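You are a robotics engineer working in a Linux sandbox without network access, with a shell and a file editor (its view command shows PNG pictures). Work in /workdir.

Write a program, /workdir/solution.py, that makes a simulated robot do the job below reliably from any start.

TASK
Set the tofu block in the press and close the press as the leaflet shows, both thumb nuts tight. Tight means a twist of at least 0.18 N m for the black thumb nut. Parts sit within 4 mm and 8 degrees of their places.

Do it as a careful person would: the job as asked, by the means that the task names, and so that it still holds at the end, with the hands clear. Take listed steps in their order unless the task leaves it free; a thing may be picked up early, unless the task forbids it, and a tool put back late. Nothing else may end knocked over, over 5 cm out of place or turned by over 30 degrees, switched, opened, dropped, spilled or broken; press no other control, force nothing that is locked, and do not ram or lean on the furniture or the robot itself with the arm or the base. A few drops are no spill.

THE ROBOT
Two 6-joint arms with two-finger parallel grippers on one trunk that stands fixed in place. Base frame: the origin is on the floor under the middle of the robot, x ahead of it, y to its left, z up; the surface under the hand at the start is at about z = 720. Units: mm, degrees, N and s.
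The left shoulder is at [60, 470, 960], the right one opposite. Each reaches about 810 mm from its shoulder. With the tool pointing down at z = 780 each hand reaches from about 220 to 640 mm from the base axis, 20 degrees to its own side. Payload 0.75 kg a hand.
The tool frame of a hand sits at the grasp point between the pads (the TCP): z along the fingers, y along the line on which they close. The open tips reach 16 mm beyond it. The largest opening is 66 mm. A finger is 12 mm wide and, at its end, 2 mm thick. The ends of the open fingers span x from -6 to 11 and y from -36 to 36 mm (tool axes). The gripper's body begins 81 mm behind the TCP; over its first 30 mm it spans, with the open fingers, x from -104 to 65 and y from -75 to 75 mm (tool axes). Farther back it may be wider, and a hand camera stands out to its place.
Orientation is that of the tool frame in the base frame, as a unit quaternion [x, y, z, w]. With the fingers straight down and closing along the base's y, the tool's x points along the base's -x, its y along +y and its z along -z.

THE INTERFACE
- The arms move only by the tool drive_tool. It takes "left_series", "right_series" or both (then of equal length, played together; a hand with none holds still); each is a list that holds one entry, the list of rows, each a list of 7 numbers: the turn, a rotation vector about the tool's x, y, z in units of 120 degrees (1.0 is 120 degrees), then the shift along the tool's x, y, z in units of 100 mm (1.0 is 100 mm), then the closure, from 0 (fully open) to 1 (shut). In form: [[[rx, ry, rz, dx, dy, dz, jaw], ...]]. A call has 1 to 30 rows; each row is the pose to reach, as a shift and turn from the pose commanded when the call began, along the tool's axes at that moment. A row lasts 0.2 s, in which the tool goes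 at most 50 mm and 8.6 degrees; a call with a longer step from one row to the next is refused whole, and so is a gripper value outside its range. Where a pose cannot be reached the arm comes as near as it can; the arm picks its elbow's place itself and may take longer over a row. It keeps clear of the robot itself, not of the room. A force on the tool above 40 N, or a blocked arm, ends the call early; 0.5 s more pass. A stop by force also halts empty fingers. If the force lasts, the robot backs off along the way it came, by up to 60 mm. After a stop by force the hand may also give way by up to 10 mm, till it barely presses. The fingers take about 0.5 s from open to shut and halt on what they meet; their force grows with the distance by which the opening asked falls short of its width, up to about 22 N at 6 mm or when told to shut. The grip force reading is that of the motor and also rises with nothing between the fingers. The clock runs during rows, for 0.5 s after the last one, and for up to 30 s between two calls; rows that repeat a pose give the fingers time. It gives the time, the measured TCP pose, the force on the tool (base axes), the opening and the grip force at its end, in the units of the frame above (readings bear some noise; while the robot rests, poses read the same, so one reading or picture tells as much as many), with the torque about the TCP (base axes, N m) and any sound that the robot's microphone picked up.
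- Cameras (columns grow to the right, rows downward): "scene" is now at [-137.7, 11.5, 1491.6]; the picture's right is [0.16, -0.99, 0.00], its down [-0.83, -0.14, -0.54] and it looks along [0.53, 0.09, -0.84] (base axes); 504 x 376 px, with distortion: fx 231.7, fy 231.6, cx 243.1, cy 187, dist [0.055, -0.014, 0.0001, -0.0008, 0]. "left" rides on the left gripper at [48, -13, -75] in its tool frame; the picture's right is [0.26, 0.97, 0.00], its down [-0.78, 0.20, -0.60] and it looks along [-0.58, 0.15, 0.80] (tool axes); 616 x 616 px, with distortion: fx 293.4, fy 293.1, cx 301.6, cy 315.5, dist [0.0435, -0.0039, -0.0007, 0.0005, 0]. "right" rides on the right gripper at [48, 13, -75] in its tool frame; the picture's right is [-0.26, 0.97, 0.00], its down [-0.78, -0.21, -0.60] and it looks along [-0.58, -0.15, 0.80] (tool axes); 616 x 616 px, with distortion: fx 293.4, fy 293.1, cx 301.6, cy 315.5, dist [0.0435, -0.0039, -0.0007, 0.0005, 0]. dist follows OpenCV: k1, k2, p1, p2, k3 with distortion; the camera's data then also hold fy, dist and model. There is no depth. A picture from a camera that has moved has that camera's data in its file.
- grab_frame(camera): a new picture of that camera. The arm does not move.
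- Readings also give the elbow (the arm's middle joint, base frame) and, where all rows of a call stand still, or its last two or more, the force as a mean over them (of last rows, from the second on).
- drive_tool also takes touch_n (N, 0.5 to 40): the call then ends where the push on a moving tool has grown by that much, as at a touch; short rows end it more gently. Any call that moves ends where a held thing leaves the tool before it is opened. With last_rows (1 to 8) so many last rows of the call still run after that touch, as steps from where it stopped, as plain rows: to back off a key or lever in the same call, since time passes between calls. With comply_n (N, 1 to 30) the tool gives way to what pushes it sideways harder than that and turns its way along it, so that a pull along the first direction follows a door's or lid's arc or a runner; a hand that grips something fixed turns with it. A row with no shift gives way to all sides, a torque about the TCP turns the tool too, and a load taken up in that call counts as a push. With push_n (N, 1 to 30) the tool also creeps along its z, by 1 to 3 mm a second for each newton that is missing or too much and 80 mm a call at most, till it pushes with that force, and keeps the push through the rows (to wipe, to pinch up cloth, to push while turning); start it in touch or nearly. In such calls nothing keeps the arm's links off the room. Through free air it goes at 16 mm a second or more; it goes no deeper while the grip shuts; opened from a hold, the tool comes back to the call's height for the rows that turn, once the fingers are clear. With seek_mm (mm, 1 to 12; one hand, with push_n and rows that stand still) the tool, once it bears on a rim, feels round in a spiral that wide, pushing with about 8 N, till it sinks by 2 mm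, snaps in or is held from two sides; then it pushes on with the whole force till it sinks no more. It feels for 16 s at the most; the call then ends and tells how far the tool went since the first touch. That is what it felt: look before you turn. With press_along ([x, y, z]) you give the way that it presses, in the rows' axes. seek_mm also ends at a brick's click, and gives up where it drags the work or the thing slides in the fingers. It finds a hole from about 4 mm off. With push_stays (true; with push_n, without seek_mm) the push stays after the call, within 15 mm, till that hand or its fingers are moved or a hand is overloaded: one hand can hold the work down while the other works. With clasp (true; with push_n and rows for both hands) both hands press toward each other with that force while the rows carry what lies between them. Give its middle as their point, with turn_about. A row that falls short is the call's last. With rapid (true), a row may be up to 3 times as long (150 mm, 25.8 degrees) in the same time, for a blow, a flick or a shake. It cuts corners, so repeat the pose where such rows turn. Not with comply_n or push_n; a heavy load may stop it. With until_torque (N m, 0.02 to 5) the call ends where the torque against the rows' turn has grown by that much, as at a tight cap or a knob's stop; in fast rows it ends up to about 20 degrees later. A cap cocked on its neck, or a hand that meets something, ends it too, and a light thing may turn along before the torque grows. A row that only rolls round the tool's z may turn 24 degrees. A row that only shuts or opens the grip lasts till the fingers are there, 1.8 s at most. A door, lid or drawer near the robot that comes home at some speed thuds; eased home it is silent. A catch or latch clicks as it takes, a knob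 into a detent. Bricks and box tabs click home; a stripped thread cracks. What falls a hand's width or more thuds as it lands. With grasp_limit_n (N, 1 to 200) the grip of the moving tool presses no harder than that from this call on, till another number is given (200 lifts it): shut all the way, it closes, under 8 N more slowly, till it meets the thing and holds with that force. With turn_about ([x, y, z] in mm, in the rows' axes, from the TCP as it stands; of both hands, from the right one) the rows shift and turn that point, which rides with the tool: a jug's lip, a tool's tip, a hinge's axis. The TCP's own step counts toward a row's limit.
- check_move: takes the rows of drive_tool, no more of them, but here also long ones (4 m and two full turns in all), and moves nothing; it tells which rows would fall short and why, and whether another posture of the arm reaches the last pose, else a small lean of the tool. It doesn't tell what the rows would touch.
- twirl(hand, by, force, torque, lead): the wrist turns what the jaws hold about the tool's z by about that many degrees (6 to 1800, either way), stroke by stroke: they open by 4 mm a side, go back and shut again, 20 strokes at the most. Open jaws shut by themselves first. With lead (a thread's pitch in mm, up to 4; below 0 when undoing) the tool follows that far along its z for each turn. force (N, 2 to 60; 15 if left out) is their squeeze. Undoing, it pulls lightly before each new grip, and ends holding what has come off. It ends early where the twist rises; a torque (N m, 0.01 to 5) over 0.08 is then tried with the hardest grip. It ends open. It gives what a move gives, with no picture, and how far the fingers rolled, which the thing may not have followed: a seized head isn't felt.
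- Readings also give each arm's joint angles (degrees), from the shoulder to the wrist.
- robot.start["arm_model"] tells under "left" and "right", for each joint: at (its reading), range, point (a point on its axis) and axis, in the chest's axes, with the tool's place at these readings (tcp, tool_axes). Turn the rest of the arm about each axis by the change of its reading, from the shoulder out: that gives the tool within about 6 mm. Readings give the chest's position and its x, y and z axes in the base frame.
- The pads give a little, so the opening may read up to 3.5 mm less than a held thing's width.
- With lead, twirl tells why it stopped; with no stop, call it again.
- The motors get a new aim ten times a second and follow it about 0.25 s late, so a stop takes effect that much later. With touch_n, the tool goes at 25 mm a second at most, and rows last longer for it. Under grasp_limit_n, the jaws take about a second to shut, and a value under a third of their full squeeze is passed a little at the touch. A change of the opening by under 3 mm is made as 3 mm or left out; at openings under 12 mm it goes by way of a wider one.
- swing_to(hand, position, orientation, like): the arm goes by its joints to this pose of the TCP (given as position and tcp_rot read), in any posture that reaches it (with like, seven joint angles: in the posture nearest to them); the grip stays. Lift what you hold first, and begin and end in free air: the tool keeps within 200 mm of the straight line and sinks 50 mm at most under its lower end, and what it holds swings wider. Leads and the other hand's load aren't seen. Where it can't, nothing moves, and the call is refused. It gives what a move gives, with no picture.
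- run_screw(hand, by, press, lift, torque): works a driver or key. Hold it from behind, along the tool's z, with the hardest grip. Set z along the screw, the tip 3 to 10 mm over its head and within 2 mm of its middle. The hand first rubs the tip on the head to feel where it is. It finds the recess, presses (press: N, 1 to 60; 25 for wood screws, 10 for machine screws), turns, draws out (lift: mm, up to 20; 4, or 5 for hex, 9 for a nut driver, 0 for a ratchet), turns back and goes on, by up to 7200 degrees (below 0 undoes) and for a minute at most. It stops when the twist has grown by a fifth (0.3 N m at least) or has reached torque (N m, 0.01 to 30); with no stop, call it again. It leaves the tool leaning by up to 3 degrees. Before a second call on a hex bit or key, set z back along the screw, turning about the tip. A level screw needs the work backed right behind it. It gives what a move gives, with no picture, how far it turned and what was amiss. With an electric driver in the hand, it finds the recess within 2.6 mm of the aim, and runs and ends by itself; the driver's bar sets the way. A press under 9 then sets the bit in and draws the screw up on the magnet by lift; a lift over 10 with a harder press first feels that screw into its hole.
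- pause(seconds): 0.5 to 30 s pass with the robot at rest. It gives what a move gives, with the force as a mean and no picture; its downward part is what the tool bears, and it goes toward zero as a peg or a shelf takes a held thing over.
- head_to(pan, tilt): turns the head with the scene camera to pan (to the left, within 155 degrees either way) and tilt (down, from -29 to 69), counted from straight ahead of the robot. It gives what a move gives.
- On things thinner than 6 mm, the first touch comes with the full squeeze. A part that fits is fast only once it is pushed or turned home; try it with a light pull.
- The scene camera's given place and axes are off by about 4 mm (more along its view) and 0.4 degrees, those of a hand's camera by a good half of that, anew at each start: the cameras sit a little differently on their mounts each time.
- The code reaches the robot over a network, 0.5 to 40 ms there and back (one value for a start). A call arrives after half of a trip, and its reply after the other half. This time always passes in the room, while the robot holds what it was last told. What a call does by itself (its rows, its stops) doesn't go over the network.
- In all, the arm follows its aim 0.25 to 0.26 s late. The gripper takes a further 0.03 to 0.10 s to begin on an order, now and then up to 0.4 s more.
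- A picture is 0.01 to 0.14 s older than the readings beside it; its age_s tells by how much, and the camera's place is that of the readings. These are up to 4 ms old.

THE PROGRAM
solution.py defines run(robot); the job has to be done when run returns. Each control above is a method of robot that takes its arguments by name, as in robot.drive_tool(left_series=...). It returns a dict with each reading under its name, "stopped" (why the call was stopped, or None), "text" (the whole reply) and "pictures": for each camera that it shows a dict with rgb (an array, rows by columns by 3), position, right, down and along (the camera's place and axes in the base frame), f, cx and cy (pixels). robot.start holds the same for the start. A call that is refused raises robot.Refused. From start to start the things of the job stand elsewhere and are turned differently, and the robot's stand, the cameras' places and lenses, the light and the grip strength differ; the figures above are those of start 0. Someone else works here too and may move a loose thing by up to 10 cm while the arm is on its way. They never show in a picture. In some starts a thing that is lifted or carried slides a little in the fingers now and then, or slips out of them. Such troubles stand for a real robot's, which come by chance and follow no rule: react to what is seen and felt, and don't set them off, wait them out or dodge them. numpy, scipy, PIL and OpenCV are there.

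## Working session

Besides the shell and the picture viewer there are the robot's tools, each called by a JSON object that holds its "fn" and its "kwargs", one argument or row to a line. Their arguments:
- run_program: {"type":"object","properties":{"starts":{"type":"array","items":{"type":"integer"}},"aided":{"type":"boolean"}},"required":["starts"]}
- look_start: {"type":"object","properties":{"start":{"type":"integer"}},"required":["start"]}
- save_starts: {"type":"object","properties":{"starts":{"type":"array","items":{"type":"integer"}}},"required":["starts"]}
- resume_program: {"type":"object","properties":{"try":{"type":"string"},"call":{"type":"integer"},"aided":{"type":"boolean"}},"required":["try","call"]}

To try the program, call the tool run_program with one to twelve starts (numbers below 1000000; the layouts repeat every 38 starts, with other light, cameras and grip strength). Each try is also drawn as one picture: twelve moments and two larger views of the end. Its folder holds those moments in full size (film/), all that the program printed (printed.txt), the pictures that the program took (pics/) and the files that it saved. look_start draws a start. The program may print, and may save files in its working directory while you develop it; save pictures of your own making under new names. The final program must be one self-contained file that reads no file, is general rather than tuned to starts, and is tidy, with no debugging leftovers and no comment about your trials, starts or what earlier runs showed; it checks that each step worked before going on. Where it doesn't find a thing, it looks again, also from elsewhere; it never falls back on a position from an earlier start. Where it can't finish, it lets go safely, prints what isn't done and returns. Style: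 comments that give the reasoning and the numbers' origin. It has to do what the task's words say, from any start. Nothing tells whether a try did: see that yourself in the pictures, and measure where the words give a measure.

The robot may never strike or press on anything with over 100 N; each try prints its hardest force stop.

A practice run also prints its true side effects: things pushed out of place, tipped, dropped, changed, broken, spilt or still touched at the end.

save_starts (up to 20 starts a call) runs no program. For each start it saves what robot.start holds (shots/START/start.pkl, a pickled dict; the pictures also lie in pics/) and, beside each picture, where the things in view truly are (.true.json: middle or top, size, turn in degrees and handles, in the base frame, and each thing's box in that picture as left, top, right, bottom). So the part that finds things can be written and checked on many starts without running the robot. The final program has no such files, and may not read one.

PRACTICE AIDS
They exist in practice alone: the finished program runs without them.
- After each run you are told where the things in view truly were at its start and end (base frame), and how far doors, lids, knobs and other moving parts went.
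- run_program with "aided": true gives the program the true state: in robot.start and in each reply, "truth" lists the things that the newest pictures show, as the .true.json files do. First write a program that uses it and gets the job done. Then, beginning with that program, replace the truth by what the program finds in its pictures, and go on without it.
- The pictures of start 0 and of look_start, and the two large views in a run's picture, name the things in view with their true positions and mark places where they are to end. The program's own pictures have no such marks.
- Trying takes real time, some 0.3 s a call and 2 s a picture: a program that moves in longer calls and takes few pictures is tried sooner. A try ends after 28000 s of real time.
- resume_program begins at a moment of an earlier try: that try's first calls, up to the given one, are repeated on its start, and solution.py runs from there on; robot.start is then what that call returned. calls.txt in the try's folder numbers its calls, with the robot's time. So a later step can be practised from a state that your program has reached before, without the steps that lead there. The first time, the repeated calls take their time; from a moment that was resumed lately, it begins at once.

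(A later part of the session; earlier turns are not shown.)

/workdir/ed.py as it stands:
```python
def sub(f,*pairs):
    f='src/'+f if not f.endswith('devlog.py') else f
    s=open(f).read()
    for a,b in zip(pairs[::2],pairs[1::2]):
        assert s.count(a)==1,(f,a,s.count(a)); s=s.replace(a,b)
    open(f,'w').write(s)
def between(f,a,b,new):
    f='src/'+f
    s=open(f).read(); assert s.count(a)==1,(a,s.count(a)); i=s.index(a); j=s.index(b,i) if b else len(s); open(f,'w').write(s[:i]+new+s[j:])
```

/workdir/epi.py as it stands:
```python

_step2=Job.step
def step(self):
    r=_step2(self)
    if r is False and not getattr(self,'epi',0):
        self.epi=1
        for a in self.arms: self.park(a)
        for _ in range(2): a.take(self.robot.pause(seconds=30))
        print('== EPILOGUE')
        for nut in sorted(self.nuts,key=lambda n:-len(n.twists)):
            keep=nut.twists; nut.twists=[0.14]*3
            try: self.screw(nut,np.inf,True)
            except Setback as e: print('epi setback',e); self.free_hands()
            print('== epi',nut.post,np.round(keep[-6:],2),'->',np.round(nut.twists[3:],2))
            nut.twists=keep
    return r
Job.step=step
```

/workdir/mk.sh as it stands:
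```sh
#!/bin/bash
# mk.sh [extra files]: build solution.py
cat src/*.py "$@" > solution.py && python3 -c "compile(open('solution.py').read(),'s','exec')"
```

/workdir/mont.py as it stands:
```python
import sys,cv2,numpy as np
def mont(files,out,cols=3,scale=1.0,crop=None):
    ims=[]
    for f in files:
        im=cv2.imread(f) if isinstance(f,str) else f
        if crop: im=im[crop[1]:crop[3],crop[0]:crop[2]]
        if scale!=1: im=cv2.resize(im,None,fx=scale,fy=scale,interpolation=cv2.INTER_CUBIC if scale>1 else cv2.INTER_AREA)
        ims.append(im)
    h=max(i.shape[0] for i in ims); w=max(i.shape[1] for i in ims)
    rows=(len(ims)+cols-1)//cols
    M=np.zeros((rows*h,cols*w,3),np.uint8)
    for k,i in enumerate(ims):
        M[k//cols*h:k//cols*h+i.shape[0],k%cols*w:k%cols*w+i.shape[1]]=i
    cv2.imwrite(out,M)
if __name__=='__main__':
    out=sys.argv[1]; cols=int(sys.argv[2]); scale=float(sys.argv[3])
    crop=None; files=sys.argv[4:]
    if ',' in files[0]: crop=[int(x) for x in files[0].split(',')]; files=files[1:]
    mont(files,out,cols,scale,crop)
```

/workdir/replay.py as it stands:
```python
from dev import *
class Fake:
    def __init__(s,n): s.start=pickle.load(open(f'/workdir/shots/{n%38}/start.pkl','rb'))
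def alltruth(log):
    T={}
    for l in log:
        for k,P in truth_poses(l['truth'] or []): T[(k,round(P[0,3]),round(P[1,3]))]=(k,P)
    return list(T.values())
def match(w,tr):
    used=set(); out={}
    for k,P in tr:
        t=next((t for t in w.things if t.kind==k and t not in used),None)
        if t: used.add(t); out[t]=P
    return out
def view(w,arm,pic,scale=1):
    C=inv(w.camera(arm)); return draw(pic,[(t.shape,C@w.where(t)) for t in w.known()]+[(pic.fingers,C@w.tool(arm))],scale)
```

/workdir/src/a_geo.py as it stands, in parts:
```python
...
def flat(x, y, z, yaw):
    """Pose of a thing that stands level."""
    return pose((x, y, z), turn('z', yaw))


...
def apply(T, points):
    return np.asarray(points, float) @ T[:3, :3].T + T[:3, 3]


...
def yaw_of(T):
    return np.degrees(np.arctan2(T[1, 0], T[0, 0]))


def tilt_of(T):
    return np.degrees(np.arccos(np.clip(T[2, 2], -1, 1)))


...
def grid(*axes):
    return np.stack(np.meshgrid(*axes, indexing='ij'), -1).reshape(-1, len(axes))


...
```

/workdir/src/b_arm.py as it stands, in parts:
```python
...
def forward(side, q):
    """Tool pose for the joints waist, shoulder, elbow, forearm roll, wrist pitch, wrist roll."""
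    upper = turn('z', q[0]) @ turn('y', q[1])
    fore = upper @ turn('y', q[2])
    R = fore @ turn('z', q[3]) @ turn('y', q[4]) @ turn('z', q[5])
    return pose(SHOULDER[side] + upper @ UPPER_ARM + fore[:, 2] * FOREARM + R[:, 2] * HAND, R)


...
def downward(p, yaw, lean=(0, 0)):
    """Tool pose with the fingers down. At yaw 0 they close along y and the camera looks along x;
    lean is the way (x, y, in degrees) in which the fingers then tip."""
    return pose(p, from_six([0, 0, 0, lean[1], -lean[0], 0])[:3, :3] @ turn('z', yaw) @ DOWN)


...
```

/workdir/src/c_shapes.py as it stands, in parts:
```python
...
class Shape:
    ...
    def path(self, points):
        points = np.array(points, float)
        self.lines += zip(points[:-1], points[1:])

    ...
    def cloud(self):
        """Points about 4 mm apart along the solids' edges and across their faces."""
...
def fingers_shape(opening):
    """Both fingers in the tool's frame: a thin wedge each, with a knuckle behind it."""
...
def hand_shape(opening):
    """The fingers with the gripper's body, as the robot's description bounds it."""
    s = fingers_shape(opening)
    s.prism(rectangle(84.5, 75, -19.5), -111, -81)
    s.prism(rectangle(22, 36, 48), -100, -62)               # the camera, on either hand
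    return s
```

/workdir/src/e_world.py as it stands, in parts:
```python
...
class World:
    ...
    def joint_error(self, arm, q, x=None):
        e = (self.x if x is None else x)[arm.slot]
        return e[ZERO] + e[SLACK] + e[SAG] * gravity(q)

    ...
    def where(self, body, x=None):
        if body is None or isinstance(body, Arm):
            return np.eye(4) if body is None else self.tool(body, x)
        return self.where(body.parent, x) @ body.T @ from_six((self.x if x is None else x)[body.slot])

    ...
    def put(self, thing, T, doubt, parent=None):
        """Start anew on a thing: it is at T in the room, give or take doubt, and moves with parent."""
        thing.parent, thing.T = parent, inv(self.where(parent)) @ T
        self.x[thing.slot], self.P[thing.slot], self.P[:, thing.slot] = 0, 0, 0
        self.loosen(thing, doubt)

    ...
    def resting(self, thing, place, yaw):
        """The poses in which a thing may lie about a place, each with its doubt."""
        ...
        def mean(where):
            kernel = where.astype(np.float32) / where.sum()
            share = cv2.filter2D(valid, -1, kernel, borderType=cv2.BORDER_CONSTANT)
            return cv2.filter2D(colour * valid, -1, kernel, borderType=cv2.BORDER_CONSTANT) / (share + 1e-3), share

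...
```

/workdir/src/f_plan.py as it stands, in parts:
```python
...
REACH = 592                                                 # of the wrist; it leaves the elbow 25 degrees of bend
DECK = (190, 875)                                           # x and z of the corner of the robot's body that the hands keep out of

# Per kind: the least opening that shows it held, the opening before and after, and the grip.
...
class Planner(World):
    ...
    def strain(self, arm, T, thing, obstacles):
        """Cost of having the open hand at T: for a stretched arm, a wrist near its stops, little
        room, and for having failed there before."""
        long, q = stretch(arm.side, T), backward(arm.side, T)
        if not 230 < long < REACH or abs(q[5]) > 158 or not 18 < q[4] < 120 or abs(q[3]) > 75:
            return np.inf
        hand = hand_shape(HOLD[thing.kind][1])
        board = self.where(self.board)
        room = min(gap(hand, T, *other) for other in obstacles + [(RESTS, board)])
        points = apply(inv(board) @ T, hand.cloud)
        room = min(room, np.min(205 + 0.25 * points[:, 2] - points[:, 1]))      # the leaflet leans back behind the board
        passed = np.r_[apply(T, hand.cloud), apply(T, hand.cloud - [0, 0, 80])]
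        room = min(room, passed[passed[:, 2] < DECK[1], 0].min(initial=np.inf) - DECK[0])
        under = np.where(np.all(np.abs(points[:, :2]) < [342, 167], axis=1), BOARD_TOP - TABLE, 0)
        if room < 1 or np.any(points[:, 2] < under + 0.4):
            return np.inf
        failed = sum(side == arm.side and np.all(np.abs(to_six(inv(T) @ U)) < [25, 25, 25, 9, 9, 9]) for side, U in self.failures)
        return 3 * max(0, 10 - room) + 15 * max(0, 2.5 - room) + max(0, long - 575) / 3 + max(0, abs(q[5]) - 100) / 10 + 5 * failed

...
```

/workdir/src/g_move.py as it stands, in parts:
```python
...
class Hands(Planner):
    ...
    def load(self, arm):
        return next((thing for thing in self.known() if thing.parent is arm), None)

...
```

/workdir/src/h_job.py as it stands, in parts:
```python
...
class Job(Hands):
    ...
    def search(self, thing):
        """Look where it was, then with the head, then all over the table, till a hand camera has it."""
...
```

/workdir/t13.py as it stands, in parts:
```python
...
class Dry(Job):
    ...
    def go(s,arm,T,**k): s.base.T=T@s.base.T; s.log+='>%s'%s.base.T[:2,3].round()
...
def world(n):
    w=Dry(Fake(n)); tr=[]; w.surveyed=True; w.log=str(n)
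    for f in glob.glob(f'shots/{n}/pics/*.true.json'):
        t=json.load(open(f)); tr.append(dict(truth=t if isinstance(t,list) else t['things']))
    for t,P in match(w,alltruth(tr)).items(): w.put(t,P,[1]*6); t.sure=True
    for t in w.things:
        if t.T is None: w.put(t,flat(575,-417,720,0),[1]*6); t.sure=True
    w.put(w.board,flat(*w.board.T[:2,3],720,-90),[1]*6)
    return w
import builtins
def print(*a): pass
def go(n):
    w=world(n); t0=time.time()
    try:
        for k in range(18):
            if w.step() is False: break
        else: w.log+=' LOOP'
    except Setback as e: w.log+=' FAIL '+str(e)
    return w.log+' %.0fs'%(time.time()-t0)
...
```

```bash
cd /workdir; export OMP_NUM_THREADS=1 OPENBLAS_NUM_THREADS=1; sed -i 's/range(18)/range(30)/' t13.py; cat > t30.py <<'E'
src=open('t13.py').read().split("if __name__")[0]; exec(src)
for n in (11,15,20,37):
    w=world(n); builtins.print(n,'board',w.where(w.board)[:2,3],'base',w.where(w.base)[:2,3],[(t.kind,w.where(t)[:3,3].round().tolist(),round(tilt_of(w.where(t)))) for t in w.nuts+w.collars])
    for d in (190,183,176,0):
        DECK=(d,875); builtins.print('  ',d,go(n))
E
timeout 560 python3 t30.py 2>&1 | cut -c1-300; python3 - <<'E'
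import pickle,re
res=pickle.load(open('/workdir/runs/029_start11/res.pkl','rb'))
import sys; sys.path.insert(0,'/workdir')
exec(open('/workdir/src/a_geo.py').read()); exec(open('/workdir/src/c_shapes.py').read())
for yaw,lean,z,t in res:
    m=re.search(r'row (\d+)',t)
    if m:
        r=int(m.group(1)); sh=re.search(r'short by ([\d.]+)',t); x=400-10*(r-1)+float(sh.group(1))
        p=apply(downward((x,100,z),yaw,lean),hand_shape(66).cloud)
        print(yaw,lean,z,'x',x,'min x below 860/875/900/950',[round(p[p[:,2]<h,0].min()) for h in (845,860,875,900,950)], 'body' in t)
E
```

```text
11 board [457.  20.] base [537.  20.] [('nut', [437.0, -27.0, 729.0], 0), ('nut', [390.0, 43.0, 729.0], 0), ('collar', [287.0, -105.0, 717.0], 0), ('collar', [406.0, -195.0, 729.0], 0)]
   190 11 nutR>[ 361. -136.  729.] nutL>[337. 296. 729.] baseL/18>[433.  28.] baskL tofuL platL barR/18 collR FAIL no hand gets at the collar 27s
   183 11 nutR>[ 361. -136.  729.] nutL>[337. 296. 729.] baseL/18>[433.  28.] baskL tofuL platL barR/18 collR FAIL no hand gets at the collar 25s
   176 11 nutR>[ 361. -136.  729.] nutL>[337. 296. 729.] baseL/18>[433.  28.] baskL tofuL platL barR/18 collR FAIL no hand gets at the collar 25s
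   0 11 nutR>[ 361. -136.  729.] nutL>[337. 296. 729.] baseL/18>[433.  28.] baskL tofuL platL barR/18 collR FAIL no hand gets at the collar 25s
15 board [357. 120.] base [437. 120.] [('nut', [281.0, 53.0, 729.0], 0), ('nut', [301.0, -7.0, 729.0], 0), ('collar', [279.0, -225.0, 717.0], 0), ('collar', [265.0, 176.0, 729.0], 0)]
   190 15 baskL tofuL platL barL/24 collL/6 FAIL no hand gets at the collar 2s
   183 15 baskL tofuL platL barL/24 collL FAIL no hand gets at the collar 2s
   176 15 baskL tofuL platL barL/24 collL FAIL no hand gets at the collar 2s
   0 15 baskL tofuL platL barL/24 collL FAIL no hand gets at the collar 3s
20 board [407.  70.] base [487.  70.] [('nut', [496.0, -234.0, 729.0], 0), ('nut', [261.0, -41.0, 729.0], 0), ('collar', [293.0, 48.0, 729.0], 0), ('collar', [366.0, -12.0, 729.0], 0)]
   190 20 collR>[ 359. -110.  729.] baseL/18>[415.  54.] baskL tofuL platL/24 barR/18 collR collL nutR FAIL no hand gets at the nut 9s
   183 20 collR>[ 359. -110.  729.] baseL/18>[415.  54.] baskL tofuL platL/18 barR/18 collR collL nutR nutL/6>[287. -26. 729.] nutL 10s
   176 20 collR>[ 359. -110.  729.] baseL/18>[415.  54.] baskL tofuL platL/6 barR/18 collR collL nutR nutL 9s
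   0 20 collR>[ 359. -110.  729.] baseL/18>[415.  54.] baskL tofuL platL barR/18 collR collL nutR nutL 10s
37 board [357.  70.] base [437.  70.] [('nut', [228.0, -31.0, 729.0], 0), ('nut', [478.0, -74.0, 729.0], 0), ('collar', [327.0, -86.0, 729.0], 0), ('collar', [466.0, 207.0, 729.0], 0)]
   190 37 baseL/18>[413.  54.] baskL tofuL platL/6 barR/18 collR collL/12 FAIL no hand gets at the nut 7s
   183 37 baseL/18>[413.  54.] baskL tofuL platL barR/18 collR collL/12 nutL/30>[273. -50. 729.] nutL nutR/12>[ 477. -206.  729.] nutR 9s
   176 37 baseL/18>[413.  54.] baskL tofuL platL barR/18 collR collL/12 nutR/30>[261. -26. 729.] nutL nutR/12>[ 477. -206.  729.] nutR 9s
   0 37 baseL/18>[413.  54.] baskL tofuL platL barR/18 collR collL/12 nutL nutR/12>[ 477. -206.  729.] nutR 8sTraceback (most recent call last):
  File "<stdin>", line 9, in <module>
NameError: name 'downward' is not defined
```

```bash
cd /workdir; cat > t31.py <<'E'
exec(open('dev.py').read())
import pickle,re
res=pickle.load(open('/workdir/runs/029_start11/res.pkl','rb'))
for yaw,lean,z,t in res:
    m=re.search(r'row (\d+)',t)
    if m:
        r=int(m.group(1)); sh=re.search(r'short by ([\d.]+)',t); x=400-10*(r-1)+float(sh.group(1))
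        p=apply(downward((x,100,z),yaw,lean),hand_shape(66).cloud)
        print(yaw,lean,z,'x',x,'min x below',[round(p[p[:,2]<h,0].min(initial=999)) for h in (815,830,845,860,875,900,950)], 'body' in t, t[60:100] if 'body' not in t else '')
    else: print(yaw,lean,z,'free')
E
python3 t31.py; cat dev.py
```

```text
-150 (0, 0) 750 x 231.0 min x below [176, 176, 103, 103, 103, 103, 103] True 
-150 (0, 0) 790 x 227.0 min x below [190, 182, 175, 172, 99, 99, 99] True 
-150 (15, 0) 750 x 311.0 min x below [162, 159, 159, 159, 159, 159, 159] True 
-150 (15, 0) 790 x 244.0 min x below [193, 178, 98, 94, 92, 92, 92] True 
-150 (30, 0) 750 x 330.0 min x below [164, 164, 164, 164, 164, 164, 164] True 
-150 (30, 0) 790 x 324.0 min x below [164, 158, 158, 158, 158, 158, 158] True 
-150 (-15, 0) 750 x 217.0 min x below [181, 179, 176, 120, 115, 115, 115] True 
-150 (-15, 0) 790 x 214.0 min x below [186, 183, 180, 177, 176, 117, 112] True 
-120 (0, 0) 750 x 252.0 min x below [186, 186, 135, 135, 135, 135, 135] True 
-120 (0, 0) 790 x 241.0 min x below [193, 185, 178, 175, 124, 124, 124] True 
-120 (15, 0) 750 x 276.0 min x below [138, 134, 134, 134, 134, 134, 134] True 
-120 (15, 0) 790 x 255.0 min x below [191, 176, 120, 115, 113, 113, 113] True 
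-120 (30, 0) 750 x 302.0 min x below [145, 145, 145, 145, 145, 145, 145] True 
-120 (30, 0) 790 x 291.0 min x below [142, 134, 134, 134, 134, 134, 134] True 
-120 (-15, 0) 750 x 227.0 min x below [180, 178, 178, 135, 135, 135, 135] True 
-120 (-15, 0) 790 x 226.0 min x below [188, 185, 182, 179, 177, 134, 134] True 
-90 (0, 0) 750 x 254.0 min x below [194, 194, 179, 179, 179, 179, 179] True 
-90 (0, 0) 790 x 237.0 min x below [184, 176, 176, 176, 162, 162, 162] True 
-90 (15, 0) 750 x 276.0 min x below [181, 177, 175, 175, 175, 175, 175] True 
-90 (15, 0) 790 x 252.0 min x below [183, 179, 175, 156, 152, 151, 151] True 
-90 (30, 0) 750 x 293.0 min x below [173, 173, 173, 173, 173, 173, 173] True 
-90 (30, 0) 790 x 291.0 min x below [207, 181, 173, 171, 171, 171, 171] True 
-90 (-15, 0) 750 x 225.0 min x below [176, 176, 176, 174, 174, 174, 174] True 
-90 (-15, 0) 790 x 225.0 min x below [183, 180, 176, 176, 176, 174, 174] True 
-60 (0, 0) 750 x 251.0 min x below [185, 185, 154, 154, 154, 154, 154] True 
-60 (0, 0) 790 x 242.0 min x below [188, 179, 177, 176, 145, 145, 145] True 
-60 (15, 0) 750 x 274.0 min x below [156, 152, 151, 151, 151, 151, 151] True 
-60 (15, 0) 790 x 255.0 min x below [182, 177, 140, 136, 132, 132, 132] True 
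-60 (30, 0) 750 x 290.0 min x below [150, 150, 150, 150, 150, 150, 150] True 
-60 (30, 0) 790 x 287.0 min x below [160, 153, 147, 147, 147, 147, 147] True 
-60 (-15, 0) 750 x 228.0 min x below [177, 177, 177, 155, 155, 155, 155] True 
-60 (-15, 0) 790 x 225.0 min x below [182, 179, 175, 174, 174, 152, 152] True 
-30 (0, 0) 750 x 240.0 min x below [161, 161, 146, 146, 146, 146, 146] True 
-30 (0, 0) 790 x 229.0 min x below [189, 181, 176, 150, 135, 135, 135] True 
-30 (15, 0) 750 x 260.0 min x below [146, 142, 141, 141, 141, 141, 141] True 
-30 (15, 0) 790 x 243.0 min x below [189, 151, 131, 128, 124, 124, 124] True 
-30 (30, 0) 750 x 276.0 min x below [139, 139, 139, 139, 139, 139, 139] True 
-30 (30, 0) 790 x 276.0 min x below [154, 145, 139, 139, 139, 139, 139] True 
-30 (-15, 0) 750 x 217.0 min x below [178, 160, 157, 147, 147, 147, 147] True 
-30 (-15, 0) 790 x 213.0 min x below [182, 180, 175, 174, 153, 143, 143] True 
0 (0, 0) 750 x 243.0 min x below [173, 173, 173, 173, 173, 173, 173] True 
0 (0, 0) 790 x 205.0 min x below [189, 184, 178, 135, 135, 135, 135] True 
0 (15, 0) 750 x 264.0 min x below [174, 171, 171, 171, 171, 171, 171] True 
0 (15, 0) 790 x 219.0 min x below [195, 181, 132, 128, 126, 126, 126] True 
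0 (30, 0) 750 x 276.0 min x below [164, 164, 164, 164, 164, 164, 164] True 
0 (30, 0) 790 x 277.0 min x below [182, 174, 166, 165, 165, 165, 165] True 
0 (-15, 0) 750 x 215.0 min x below [202, 163, 163, 163, 163, 163, 163] True 
0 (-15, 0) 790 free
30 (0, 0) 750 x 232.0 min x below [153, 153, 138, 138, 138, 138, 138] True 
30 (0, 0) 790 x 229.0 min x below [189, 181, 176, 150, 135, 135, 135] True 
30 (15, 0) 750 x 252.0 min x below [138, 134, 133, 133, 133, 133, 133] True 
30 (15, 0) 790 x 243.0 min x below [189, 151, 131, 128, 124, 124, 124] True 
30 (30, 0) 750 x 272.0 min x below [135, 135, 135, 135, 135, 135, 135] True 
30 (30, 0) 790 x 262.0 min x below [140, 131, 125, 125, 125, 125, 125] True 
30 (-15, 0) 750 x 217.0 min x below [178, 159, 157, 147, 147, 147, 147] True 
30 (-15, 0) 790 x 213.0 min x below [182, 180, 175, 174, 153, 143, 143] True 
60 (0, 0) 750 x 251.0 min x below [185, 185, 154, 154, 154, 154, 154] True 
60 (0, 0) 790 x 241.0 min x below [187, 178, 176, 175, 144, 144, 144] True 
60 (15, 0) 750 x 273.0 min x below [155, 151, 150, 150, 150, 150, 150] True 
60 (15, 0) 790 x 255.0 min x below [182, 177, 140, 136, 132, 132, 132] True 
60 (30, 0) 750 x 289.0 min x below [149, 149, 149, 149, 149, 149, 149] True 
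60 (30, 0) 790 x 287.0 min x below [160, 153, 147, 147, 147, 147, 147] True 
60 (-15, 0) 750 x 228.0 min x below [177, 177, 177, 155, 155, 155, 155] True 
60 (-15, 0) 790 x 224.0 min x below [181, 178, 174, 173, 173, 151, 151] True 
90 (0, 0) 750 x 254.0 min x below [194, 194, 179, 179, 179, 179, 179] True 
90 (0, 0) 790 x 237.0 min x below [184, 176, 176, 176, 162, 162, 162] True 
90 (15, 0) 750 x 276.0 min x below [181, 177, 175, 175, 175, 175, 175] True 
90 (15, 0) 790 x 253.0 min x below [184, 180, 176, 157, 153, 152, 152] True 
90 (30, 0) 750 x 413.0 min x below [293, 293, 293, 293, 293, 293, 293] False 0, 11, 12, 13, 14, 15, 16, 17, 18, 19, 2
90 (30, 0) 790 x 405.0 min x below [321, 295, 287, 285, 285, 285, 285] False 0, 11, 12, 13, 14, 15, 16, 17, 18, 19, 2
90 (-15, 0) 750 x 225.0 min x below [176, 176, 176, 174, 174, 174, 174] True 
90 (-15, 0) 790 x 224.0 min x below [182, 179, 175, 175, 175, 173, 173] True 
import pickle,glob,time,sys
for f in sorted(glob.glob('/workdir/src/*.py')):
    exec(compile(open(f).read(),f,'exec'))
np.set_printoptions(precision=2, suppress=True, linewidth=200)
from mont import mont
NAMES = {'tofu press base': 'base', 'press basket': 'basket', 'tofu block': 'tofu', 'pressing plate': 'plate', 'cross bar': 'bar', 'white collar': 'collar', 'black thumb nut': 'nut','grey prep board':'board'}
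def truth_poses(truth):
    return [(NAMES[t['name']], flat(*t['centre'][:2], t['foot_top_z'][0], t['yaw'])) for t in truth if t['name'] in NAMES]
def draw(pic, items, scale=1, gap=3):
    im = cv2.resize(np.clip(pic.image[:, :, ::-1],0,255).astype(np.uint8), None, fx=scale, fy=scale, interpolation=cv2.INTER_CUBIC)
    for k, (sh, T) in enumerate(items):
        pic.blocks=items[:k]+items[k+1:]
        own, uv, nr, outl, pol = pic.samples(sh, T, gap)
        for p, q in zip((uv + .5) * scale - .5, pol): cv2.circle(im, tuple(np.round(p * 16).astype(int)), 12, (0, 0, 255) if q else (255, 0, 0), -1, cv2.LINE_AA, 4)
    return im
```

```bash
cd /workdir; cat > t32.py <<'E'
exec(open('dev.py').read())
import pickle,re
from scipy.optimize import differential_evolution
res=pickle.load(open('/workdir/runs/029_start11/res.pkl','rb')); D=[]
for yaw,lean,z,t in res:
    m=re.search(r'row (\d+)',t)
    if m and 'body' in t:
        r=int(m.group(1)); sh=re.search(r'short by ([\d.]+)',t); D.append((yaw,lean,z,400-10*(r-1)+float(sh.group(1))))
Ts=np.array([downward((0,0,z),yaw,lean) for yaw,lean,z,x in D]); X=np.array([d[3] for d in D])
F=fingers_shape(66).cloud[::3]
def box(x0,x1,y,z0,z1): return grid([x0,x1],[-y,y],np.linspace(z0,z1,15))
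def pred(p):
    S=np.r_[F,box(p[0],p[1],p[2],-p[3],-170),box(0,p[4],p[5],-p[6],-p[10]),box(p[7],0,p[8],-p[9],-170)]
    P=np.einsum('nij,kj->nki',Ts[:,:3,:3],S)+Ts[:,None,:3,3]
    return 175-np.min(P[...,0]+3*np.maximum(P[...,2]-p[11],0),axis=1)
def loss(p):
    e=pred(p)-X; return np.mean(np.where(e<0,3,1)*e*e)
r=differential_evolution(loss,[(-60,0),(0,50),(60,90),(70,100),(50,80),(5,50),(50,100),(-130,-80),(5,70),(80,140),(90,170),(840,890)],seed=1,maxiter=120,popsize=12,tol=1e-3)
print(r.x.round(),r.fun); e=pred(r.x)-X
print(e.round().reshape(-1)); print([(D[i],round(e[i])) for i in np.argsort(e)[:4]])
E
time python3 t32.py
```

```text
[ -18.    6.   76.   88.   64.   13.   78. -111.   12.  109.   91.  842.] 49.05165619930229
[-1. -2. -5. -0. 14. -1. -4. -7. -2. -5.  0. -1. 11. -1. -3. -8. -3. -2.  1. -1. 21. -0. -1. -1. -7. -3. -4. -1. 16. -2. -3. -0. -3. -2. -1. -2.  1. -2. -2. -2. -4. -3. -4. 16. -0. -1.  0.  5. -1.
  7. -3.  5. 12. -2. -5. -7. -1. -3. -1. 17. -2. -3. -2. -3. -2.  1. -2. -3. -3.]
[((-120, (-15, 0), 790, 226.0), -8), ((-150, (-15, 0), 790, 214.0), -7), ((-60, (0, 0), 750, 251.0), -7), ((60, (0, 0), 750, 251.0), -7)]
real	1m40.443s
user	1m31.567s
sys	0m6.199s
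```

```bash
cd /workdir; export OMP_NUM_THREADS=1 OPENBLAS_NUM_THREADS=1; cat > /tmp/e3.py <<'E'
from ed import *
sub('f_plan.py',
'''DECK = (190, 875)                                           # x and z of the corner of the robot's body that the hands keep out of
''','''
# The robot keeps its hands off its own body, which ends at this x below this z. Beside the fingers,
# the ends of their rail, the camera and the motor get there first. All as check_move tells it.
DECK_X, DECK_Z = 180, 842
OUTERMOST = np.r_[grid([-18, 6], [-76, 76], [-88, -130]), grid([64], [-13, 13], [-78]), grid([-111], [-12, 12], [-109, -150])]
''',
'''        passed = np.r_[apply(T, hand.cloud), apply(T, hand.cloud - [0, 0, 80])]
        room = min(room, passed[passed[:, 2] < DECK[1], 0].min(initial=np.inf) - DECK[0])
''','''        if T[0, 3] < 380:                                   # the robot goes by its readings, also on the way in
            outline = np.r_[OUTERMOST, hand.cloud[hand.cloud[:, 2] > -61]]
            x, _, z = apply(forward(arm.side, q - self.joint_error(arm, q)), np.r_[outline, outline - [0, 0, 80]]).T
            room = min(room, np.min(x + 3 * np.maximum(z - DECK_Z, 0)) - DECK_X)
''')
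s=open('t13.py').read()
s=s.replace("    w.put(w.board,flat(*w.board.T[:2,3],720,-90),[1]*6)\n","    w.put(w.board,flat(*w.board.T[:2,3],720,-90),[1]*6)\n    for t in w.things[3:]:\n        if t.T[2,3]<727: w.put(t,*w.resting(t,t.T[:3,3],yaw_of(t.T))[-1])\n")
open('t13.py','w').write(s)
E
python3 /tmp/e3.py; timeout 570 python3 t13.py "range(38)" 2>&1 | cut -c1-260
```

```text
0 baseL/18>[439.  28.] baskL tofuL platL barR/18 collR collR/30 nutR nutL 13s
1 platR/12>[ 335. -160.  729.] baseL/18>[399.  68.] baskL tofuL platR/18 barR/18 collR collL/18 nutR nutR>[275. -52. 729.] nutL 24s
2 collR>[ 263. -100.  729.] baseL/18>[439.  28.] baskL/6 tofuL platL barR/18 collR collL/18 nutR nutR>[299. -40. 729.] nutL 22s
3 platL/12>[519. 200. 729.] collL>[363. 176. 729.] baseL/19>[435.  28.] baskL/6 tofuL platL barR/18 collR collL nutR nutR/24>[435.  50. 816.] nutL 11s
4 platL>[419. 346. 729.] collL>[311. 178. 729.] baseL/18>[415.  54.] baskL/18 tofuL platL barR/18 collR collL nutR/24>[299. -14. 729.] nutL nutR/12>[ 347. -122.  729.] nutR 15s
5 collL>[387. 176. 729.] baseL/19>[435.  28.] baskL tofuL platL/18 barR/18 collR collL/18 nutR nutR/18>[435.  28. 816.] nutL 8s
6 baseL/18>[439.  28.] baskL tofuL platL barR/18 collR/6 collL nutR nutR>[323. -28. 729.] nutL 12s
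7 collR>[ 359. -136.  729.] baseL/18>[439.  28.] baskL tofuL platL barR/18 collR collL/30 nutR nutR>[275. -52. 729.] nutL 21s
8 platR/6>[ 435. -256.  729.] tofuL>[423. 224. 729.] baseL/19>[435.  28.] baskL tofuL platR/12 barR/18 collR collL/18 nutR/18>[435.  28. 816.] nutL nutR/12>[ 459. -280.  729.] nutR 12s
9 platL>[459. 200. 729.] baseL/19>[435.  28.] baskL tofuL platL/6 barR/18 collR collR/30 nutR/18>[435.  28. 816.] nutL nutR/6>[ 459. -280.  729.] nutR 8s
10 platL>[457. 296. 729.] baseL/18>[417. 100.] baskL tofuL platL barR/30 collR/18 collL/30 nutR/6>[325. -28. 729.] nutL nutR>[325. -28. 729.] nutL 18s
11 nutR>[ 361. -136.  729.] nutL>[337. 296. 729.] baseL/18>[433.  28.] baskL tofuL platL barR/18 collR collL/18 nutR nutL 24s
12 platL>[419. 200. 729.] baseL/18>[439.  28.] baskL tofuL platL/6 barR/18 collR collL nutR nutR>[275. -52. 729.] nutL 22s
13 baskL tofuL platL barL/24 collR/18 collL/18 nutR>[309. -24. 729.] nutL nutR>[321. -12. 729.] nutL 3s
14 nutL>[491. 332. 729.] baseL/18>[439.  28.] baskL tofuL platL barR/18 collR collL/18 nutR nutL 21s
15 baskL tofuL platL barL/24 collR/18 collL nutL nutL 2s
16 platL>[507. 212. 729.] collL/12>[579. 272. 729.] baseL/19>[427.  20.] baskL tofuL platL barR/6 collR collL nutR nutR/12>[427.  20. 816.] nutL 13s
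17 baseL/18>[439.  28.] baskL tofuL platL barR/18 collR collL nutR nutR>[323. -28. 729.] nutL 12s
18 collL>[407. 214. 729.] baseL/18>[415.  54.] baskL tofuL platL barR/18 collR collL/12 nutR nutR>[299. -38. 729.] nutL 13s
19 platL>[431. 346. 729.] baseL/18>[415.  54.] baskL tofuL platL barR/18 collR collL nutR nutL 8s
20 collR>[ 359. -110.  729.] baseL/18>[415.  54.] baskL tofuL platL barR/18 collR collL nutR nutL 9s
21 platL>[299. 188. 729.] baseL/18>[439.  28.] baskL tofuL platL barR/18 collR collR/30 nutR nutR>[275. -52. 729.] nutL 21s
22 platR/24>[ 361. -196.  729.] baseL/18>[433.  28.] baskL tofuL platR/12 barR/18 collR collL nutR nutL 16s
23 platR/8>[ 299. -208.  729.] collR>[ 287. -124.  729.] baseL/18>[439.  28.] baskL tofuL platR/18 barR/18 collR collL nutR nutL 33s
24 platL>[541. 188. 729.] baseL/18>[433.  28.] baskL/6 tofuL platL barR/18 collR collR/30 nutR nutL 15s
25 platL>[299. 164. 729.] nutR/12>[ 347. -148.  729.] baseL/18>[439.  28.] baskL tofuL platL barR/18 collR collL/18 nutR nutL 31s
26 platL>[483. 272. 729.] collL>[411. 236. 729.] baseL/19>[411.  92.] baskL tofuL platL barR/30 collR/6 collL/18 nutR/30>[411.  70. 816.] nutL nutR/24>[411.  70. 816.] nutL 15s
27 platR>[ 435. -256.  729.] baseL/19>[435.  28.] baskL/12 tofuL platR/12 barR/18 collR collL/6 nutR nutR/24>[435.  50. 816.] nutL 8s
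28 platL>[433. 200. 729.] collR>[ 409. -136.  729.] baseL/18>[433.  28.] baskL tofuL platL/6 barR/18 collR collR/30 nutR nutR>[325. -28. 729.] nutL 24s
29 platL>[515. 296. 729.] baseL/18>[439.  28.] baskL tofuL platL barR/18 collR collR/30 nutR nutL 21s
30 platL>[507. 296. 729.] nutR>[ 375. -148.  729.] baseL/19>[435.  28.] baskL tofuL platL barR/18 collR collR/30 nutR nutR/18>[435.  28. 816.] nutL 12s
31 platL>[299. 164. 729.] baseL/18>[439.  28.] baskL tofuL platL barR/18 collR collR/30 nutR nutL 22s
32 platL>[311. 188. 729.] baseL/18>[439.  28.] baskL tofuL platL barR/18 collR collR/30 nutR nutL 22s
33 baseL/18>[439.  28.] baskL tofuL platL barR/18 collR collR/30 nutR nutL 11s
34 platL>[567. 200. 729.] baseL/19>[411.  60.] baskL tofuL platL barR/18 collR collR/12>[363. -88. 729.] collL/24 nutR nutR/24>[411.  60. 816.] nutL 20s
35 baskL>[479. 236. 729.] collL>[347. 164. 729.] baseL/18>[439.  28.] baskL tofuL platL barR/18 collR collL nutR nutR>[299. -40. 729.] nutL 35s
36 platL/6>[507. 246. 729.] collL>[411. 282. 729.] baseR/19>[435.  26.] baskL tofuL platL barR/18 collL/24 collL nutR nutR/24>[435.  48. 816.] nutL 15s
37 baseL/18>[413.  54.] baskL tofuL platL barR/18 collR collL/12 nutR/18>[261. -26. 729.] nutL nutR/12>[ 477. -206.  729.] nutR 11s
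```

```bash
cd /workdir; export OMP_NUM_THREADS=1 OPENBLAS_NUM_THREADS=1; ./mk.sh devlog.py epi.py; timeout 500 python3 t11.py 2>&1 | cut -c1-260
```

```text
0 25s 
    base(-1 -4 0 -0) boar(-1 -4 -0 -0) bar(-2 -4 -1 -0) plat(-1 -3 -0 0) tofu(-0 -4 0 0) bask(-0 -4 -0 0) nut(-2 -3 -0 -2) nut(-1 -3 -0 0) coll(-2 -3 -0 -0) coll(-2 -4 0 -0)
3 39s 
    base(0 4 0 0) boar(-0 3 -0 0) bar(1 3 -1 0) plat(-0 3 -0 1) tofu(-1 3 -0 -0) bask(-1 4 -0 0) nut(0 3 -0 -0) nut(1 3 0 -0) coll(-0 2 -0 -0) coll(1 4 -0 -0)
6 31s 
    base(4 -1 0 -0) boar(4 -0 -0 -0) bar(3 -0 -1 -0) plat(5 0 -0 -1) tofu(5 0 0 -0) bask(5 -1 -0 -0) nut(3 -0 -0 1) nut(3 -1 -0 -0) coll(4 -0 -0 -0) coll(5 0 -0 -0)
9 41s 
    base(4 -2 0 -0) boar(4 -2 -0 -0) bar(3 -2 -1 -0) plat(4 -1 -0 -1) tofu(6 -1 0 -0) bask(6 -2 -0 -0) nut(3 -1 -0 -3) nut(2 -3 -0 3) coll(2 -3 -0 -0) coll(2 -1 0 -0)
11 30s 
    base(1 3 0 0) boar(0 2 -0 1) bar(3 2 -1 0) plat(-1 1 0 1) tofu(-1 3 -0 0) bask(-1 2 0 1) nut(0 2 -0 0) nut(1 2 -0 0) coll(3 2 -0 0) coll(5 1 11 -0)
13 29s 
    base(2 -3 0 -0) boar(2 -3 -0 -0) bar(1 -3 -0 -0) plat(2 -3 -0 -0) tofu(3 -3 -0 0) bask(3 -3 -0 -1) nut(0 -4 -0 -0) nut(1 -3 -0 -0) coll(1 -3 -0 0) coll(0 -2 -0 -0)
15 29s 
    base(2 1 0 -0) boar(2 1 -0 -0) bar(1 1 -1 -0) plat(3 1 -0 -1) tofu(3 2 -0 -1) bask(3 1 -0 -0) nut(2 1 -0 -0) nut(2 1 -0 -0) coll(3 1 -0 0) coll(1 5 10 -0)
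30 38s 
    base(-3 2 0 0) boar(-4 2 -0 0) bar(-3 2 -0 0) plat(-4 1 0 1) tofu(-4 2 0 0) bask(-4 4 -0 0) nut(-3 2 -0 -1) nut(-4 2 0 0) coll(-3 2 0 -0) coll(-3 2 0 0)
33 29s 
    base(-4 4 0 0) boar(-5 3 -0 0) bar(-3 4 -1 0) plat(-5 3 -0 -0) tofu(-6 3 0 0) bask(-6 4 -0 0) nut(-3 3 -0 -0) nut(-5 2 0 1) coll(-3 3 -0 -0) coll(-3 3 -0 0)
36 31s 
    base(-0 -3 0 -0) boar(-1 -2 -0 -0) bar(-2 -2 -1 -0) plat(-1 -2 -0 -0) tofu(0 -2 -0 -0) bask(-0 -3 -0 -0) nut(-1 -2 0 3) nut(-2 -2 -0 0) coll(-0 -2 -0 -0) coll(-0 -2 -0 -0)
```

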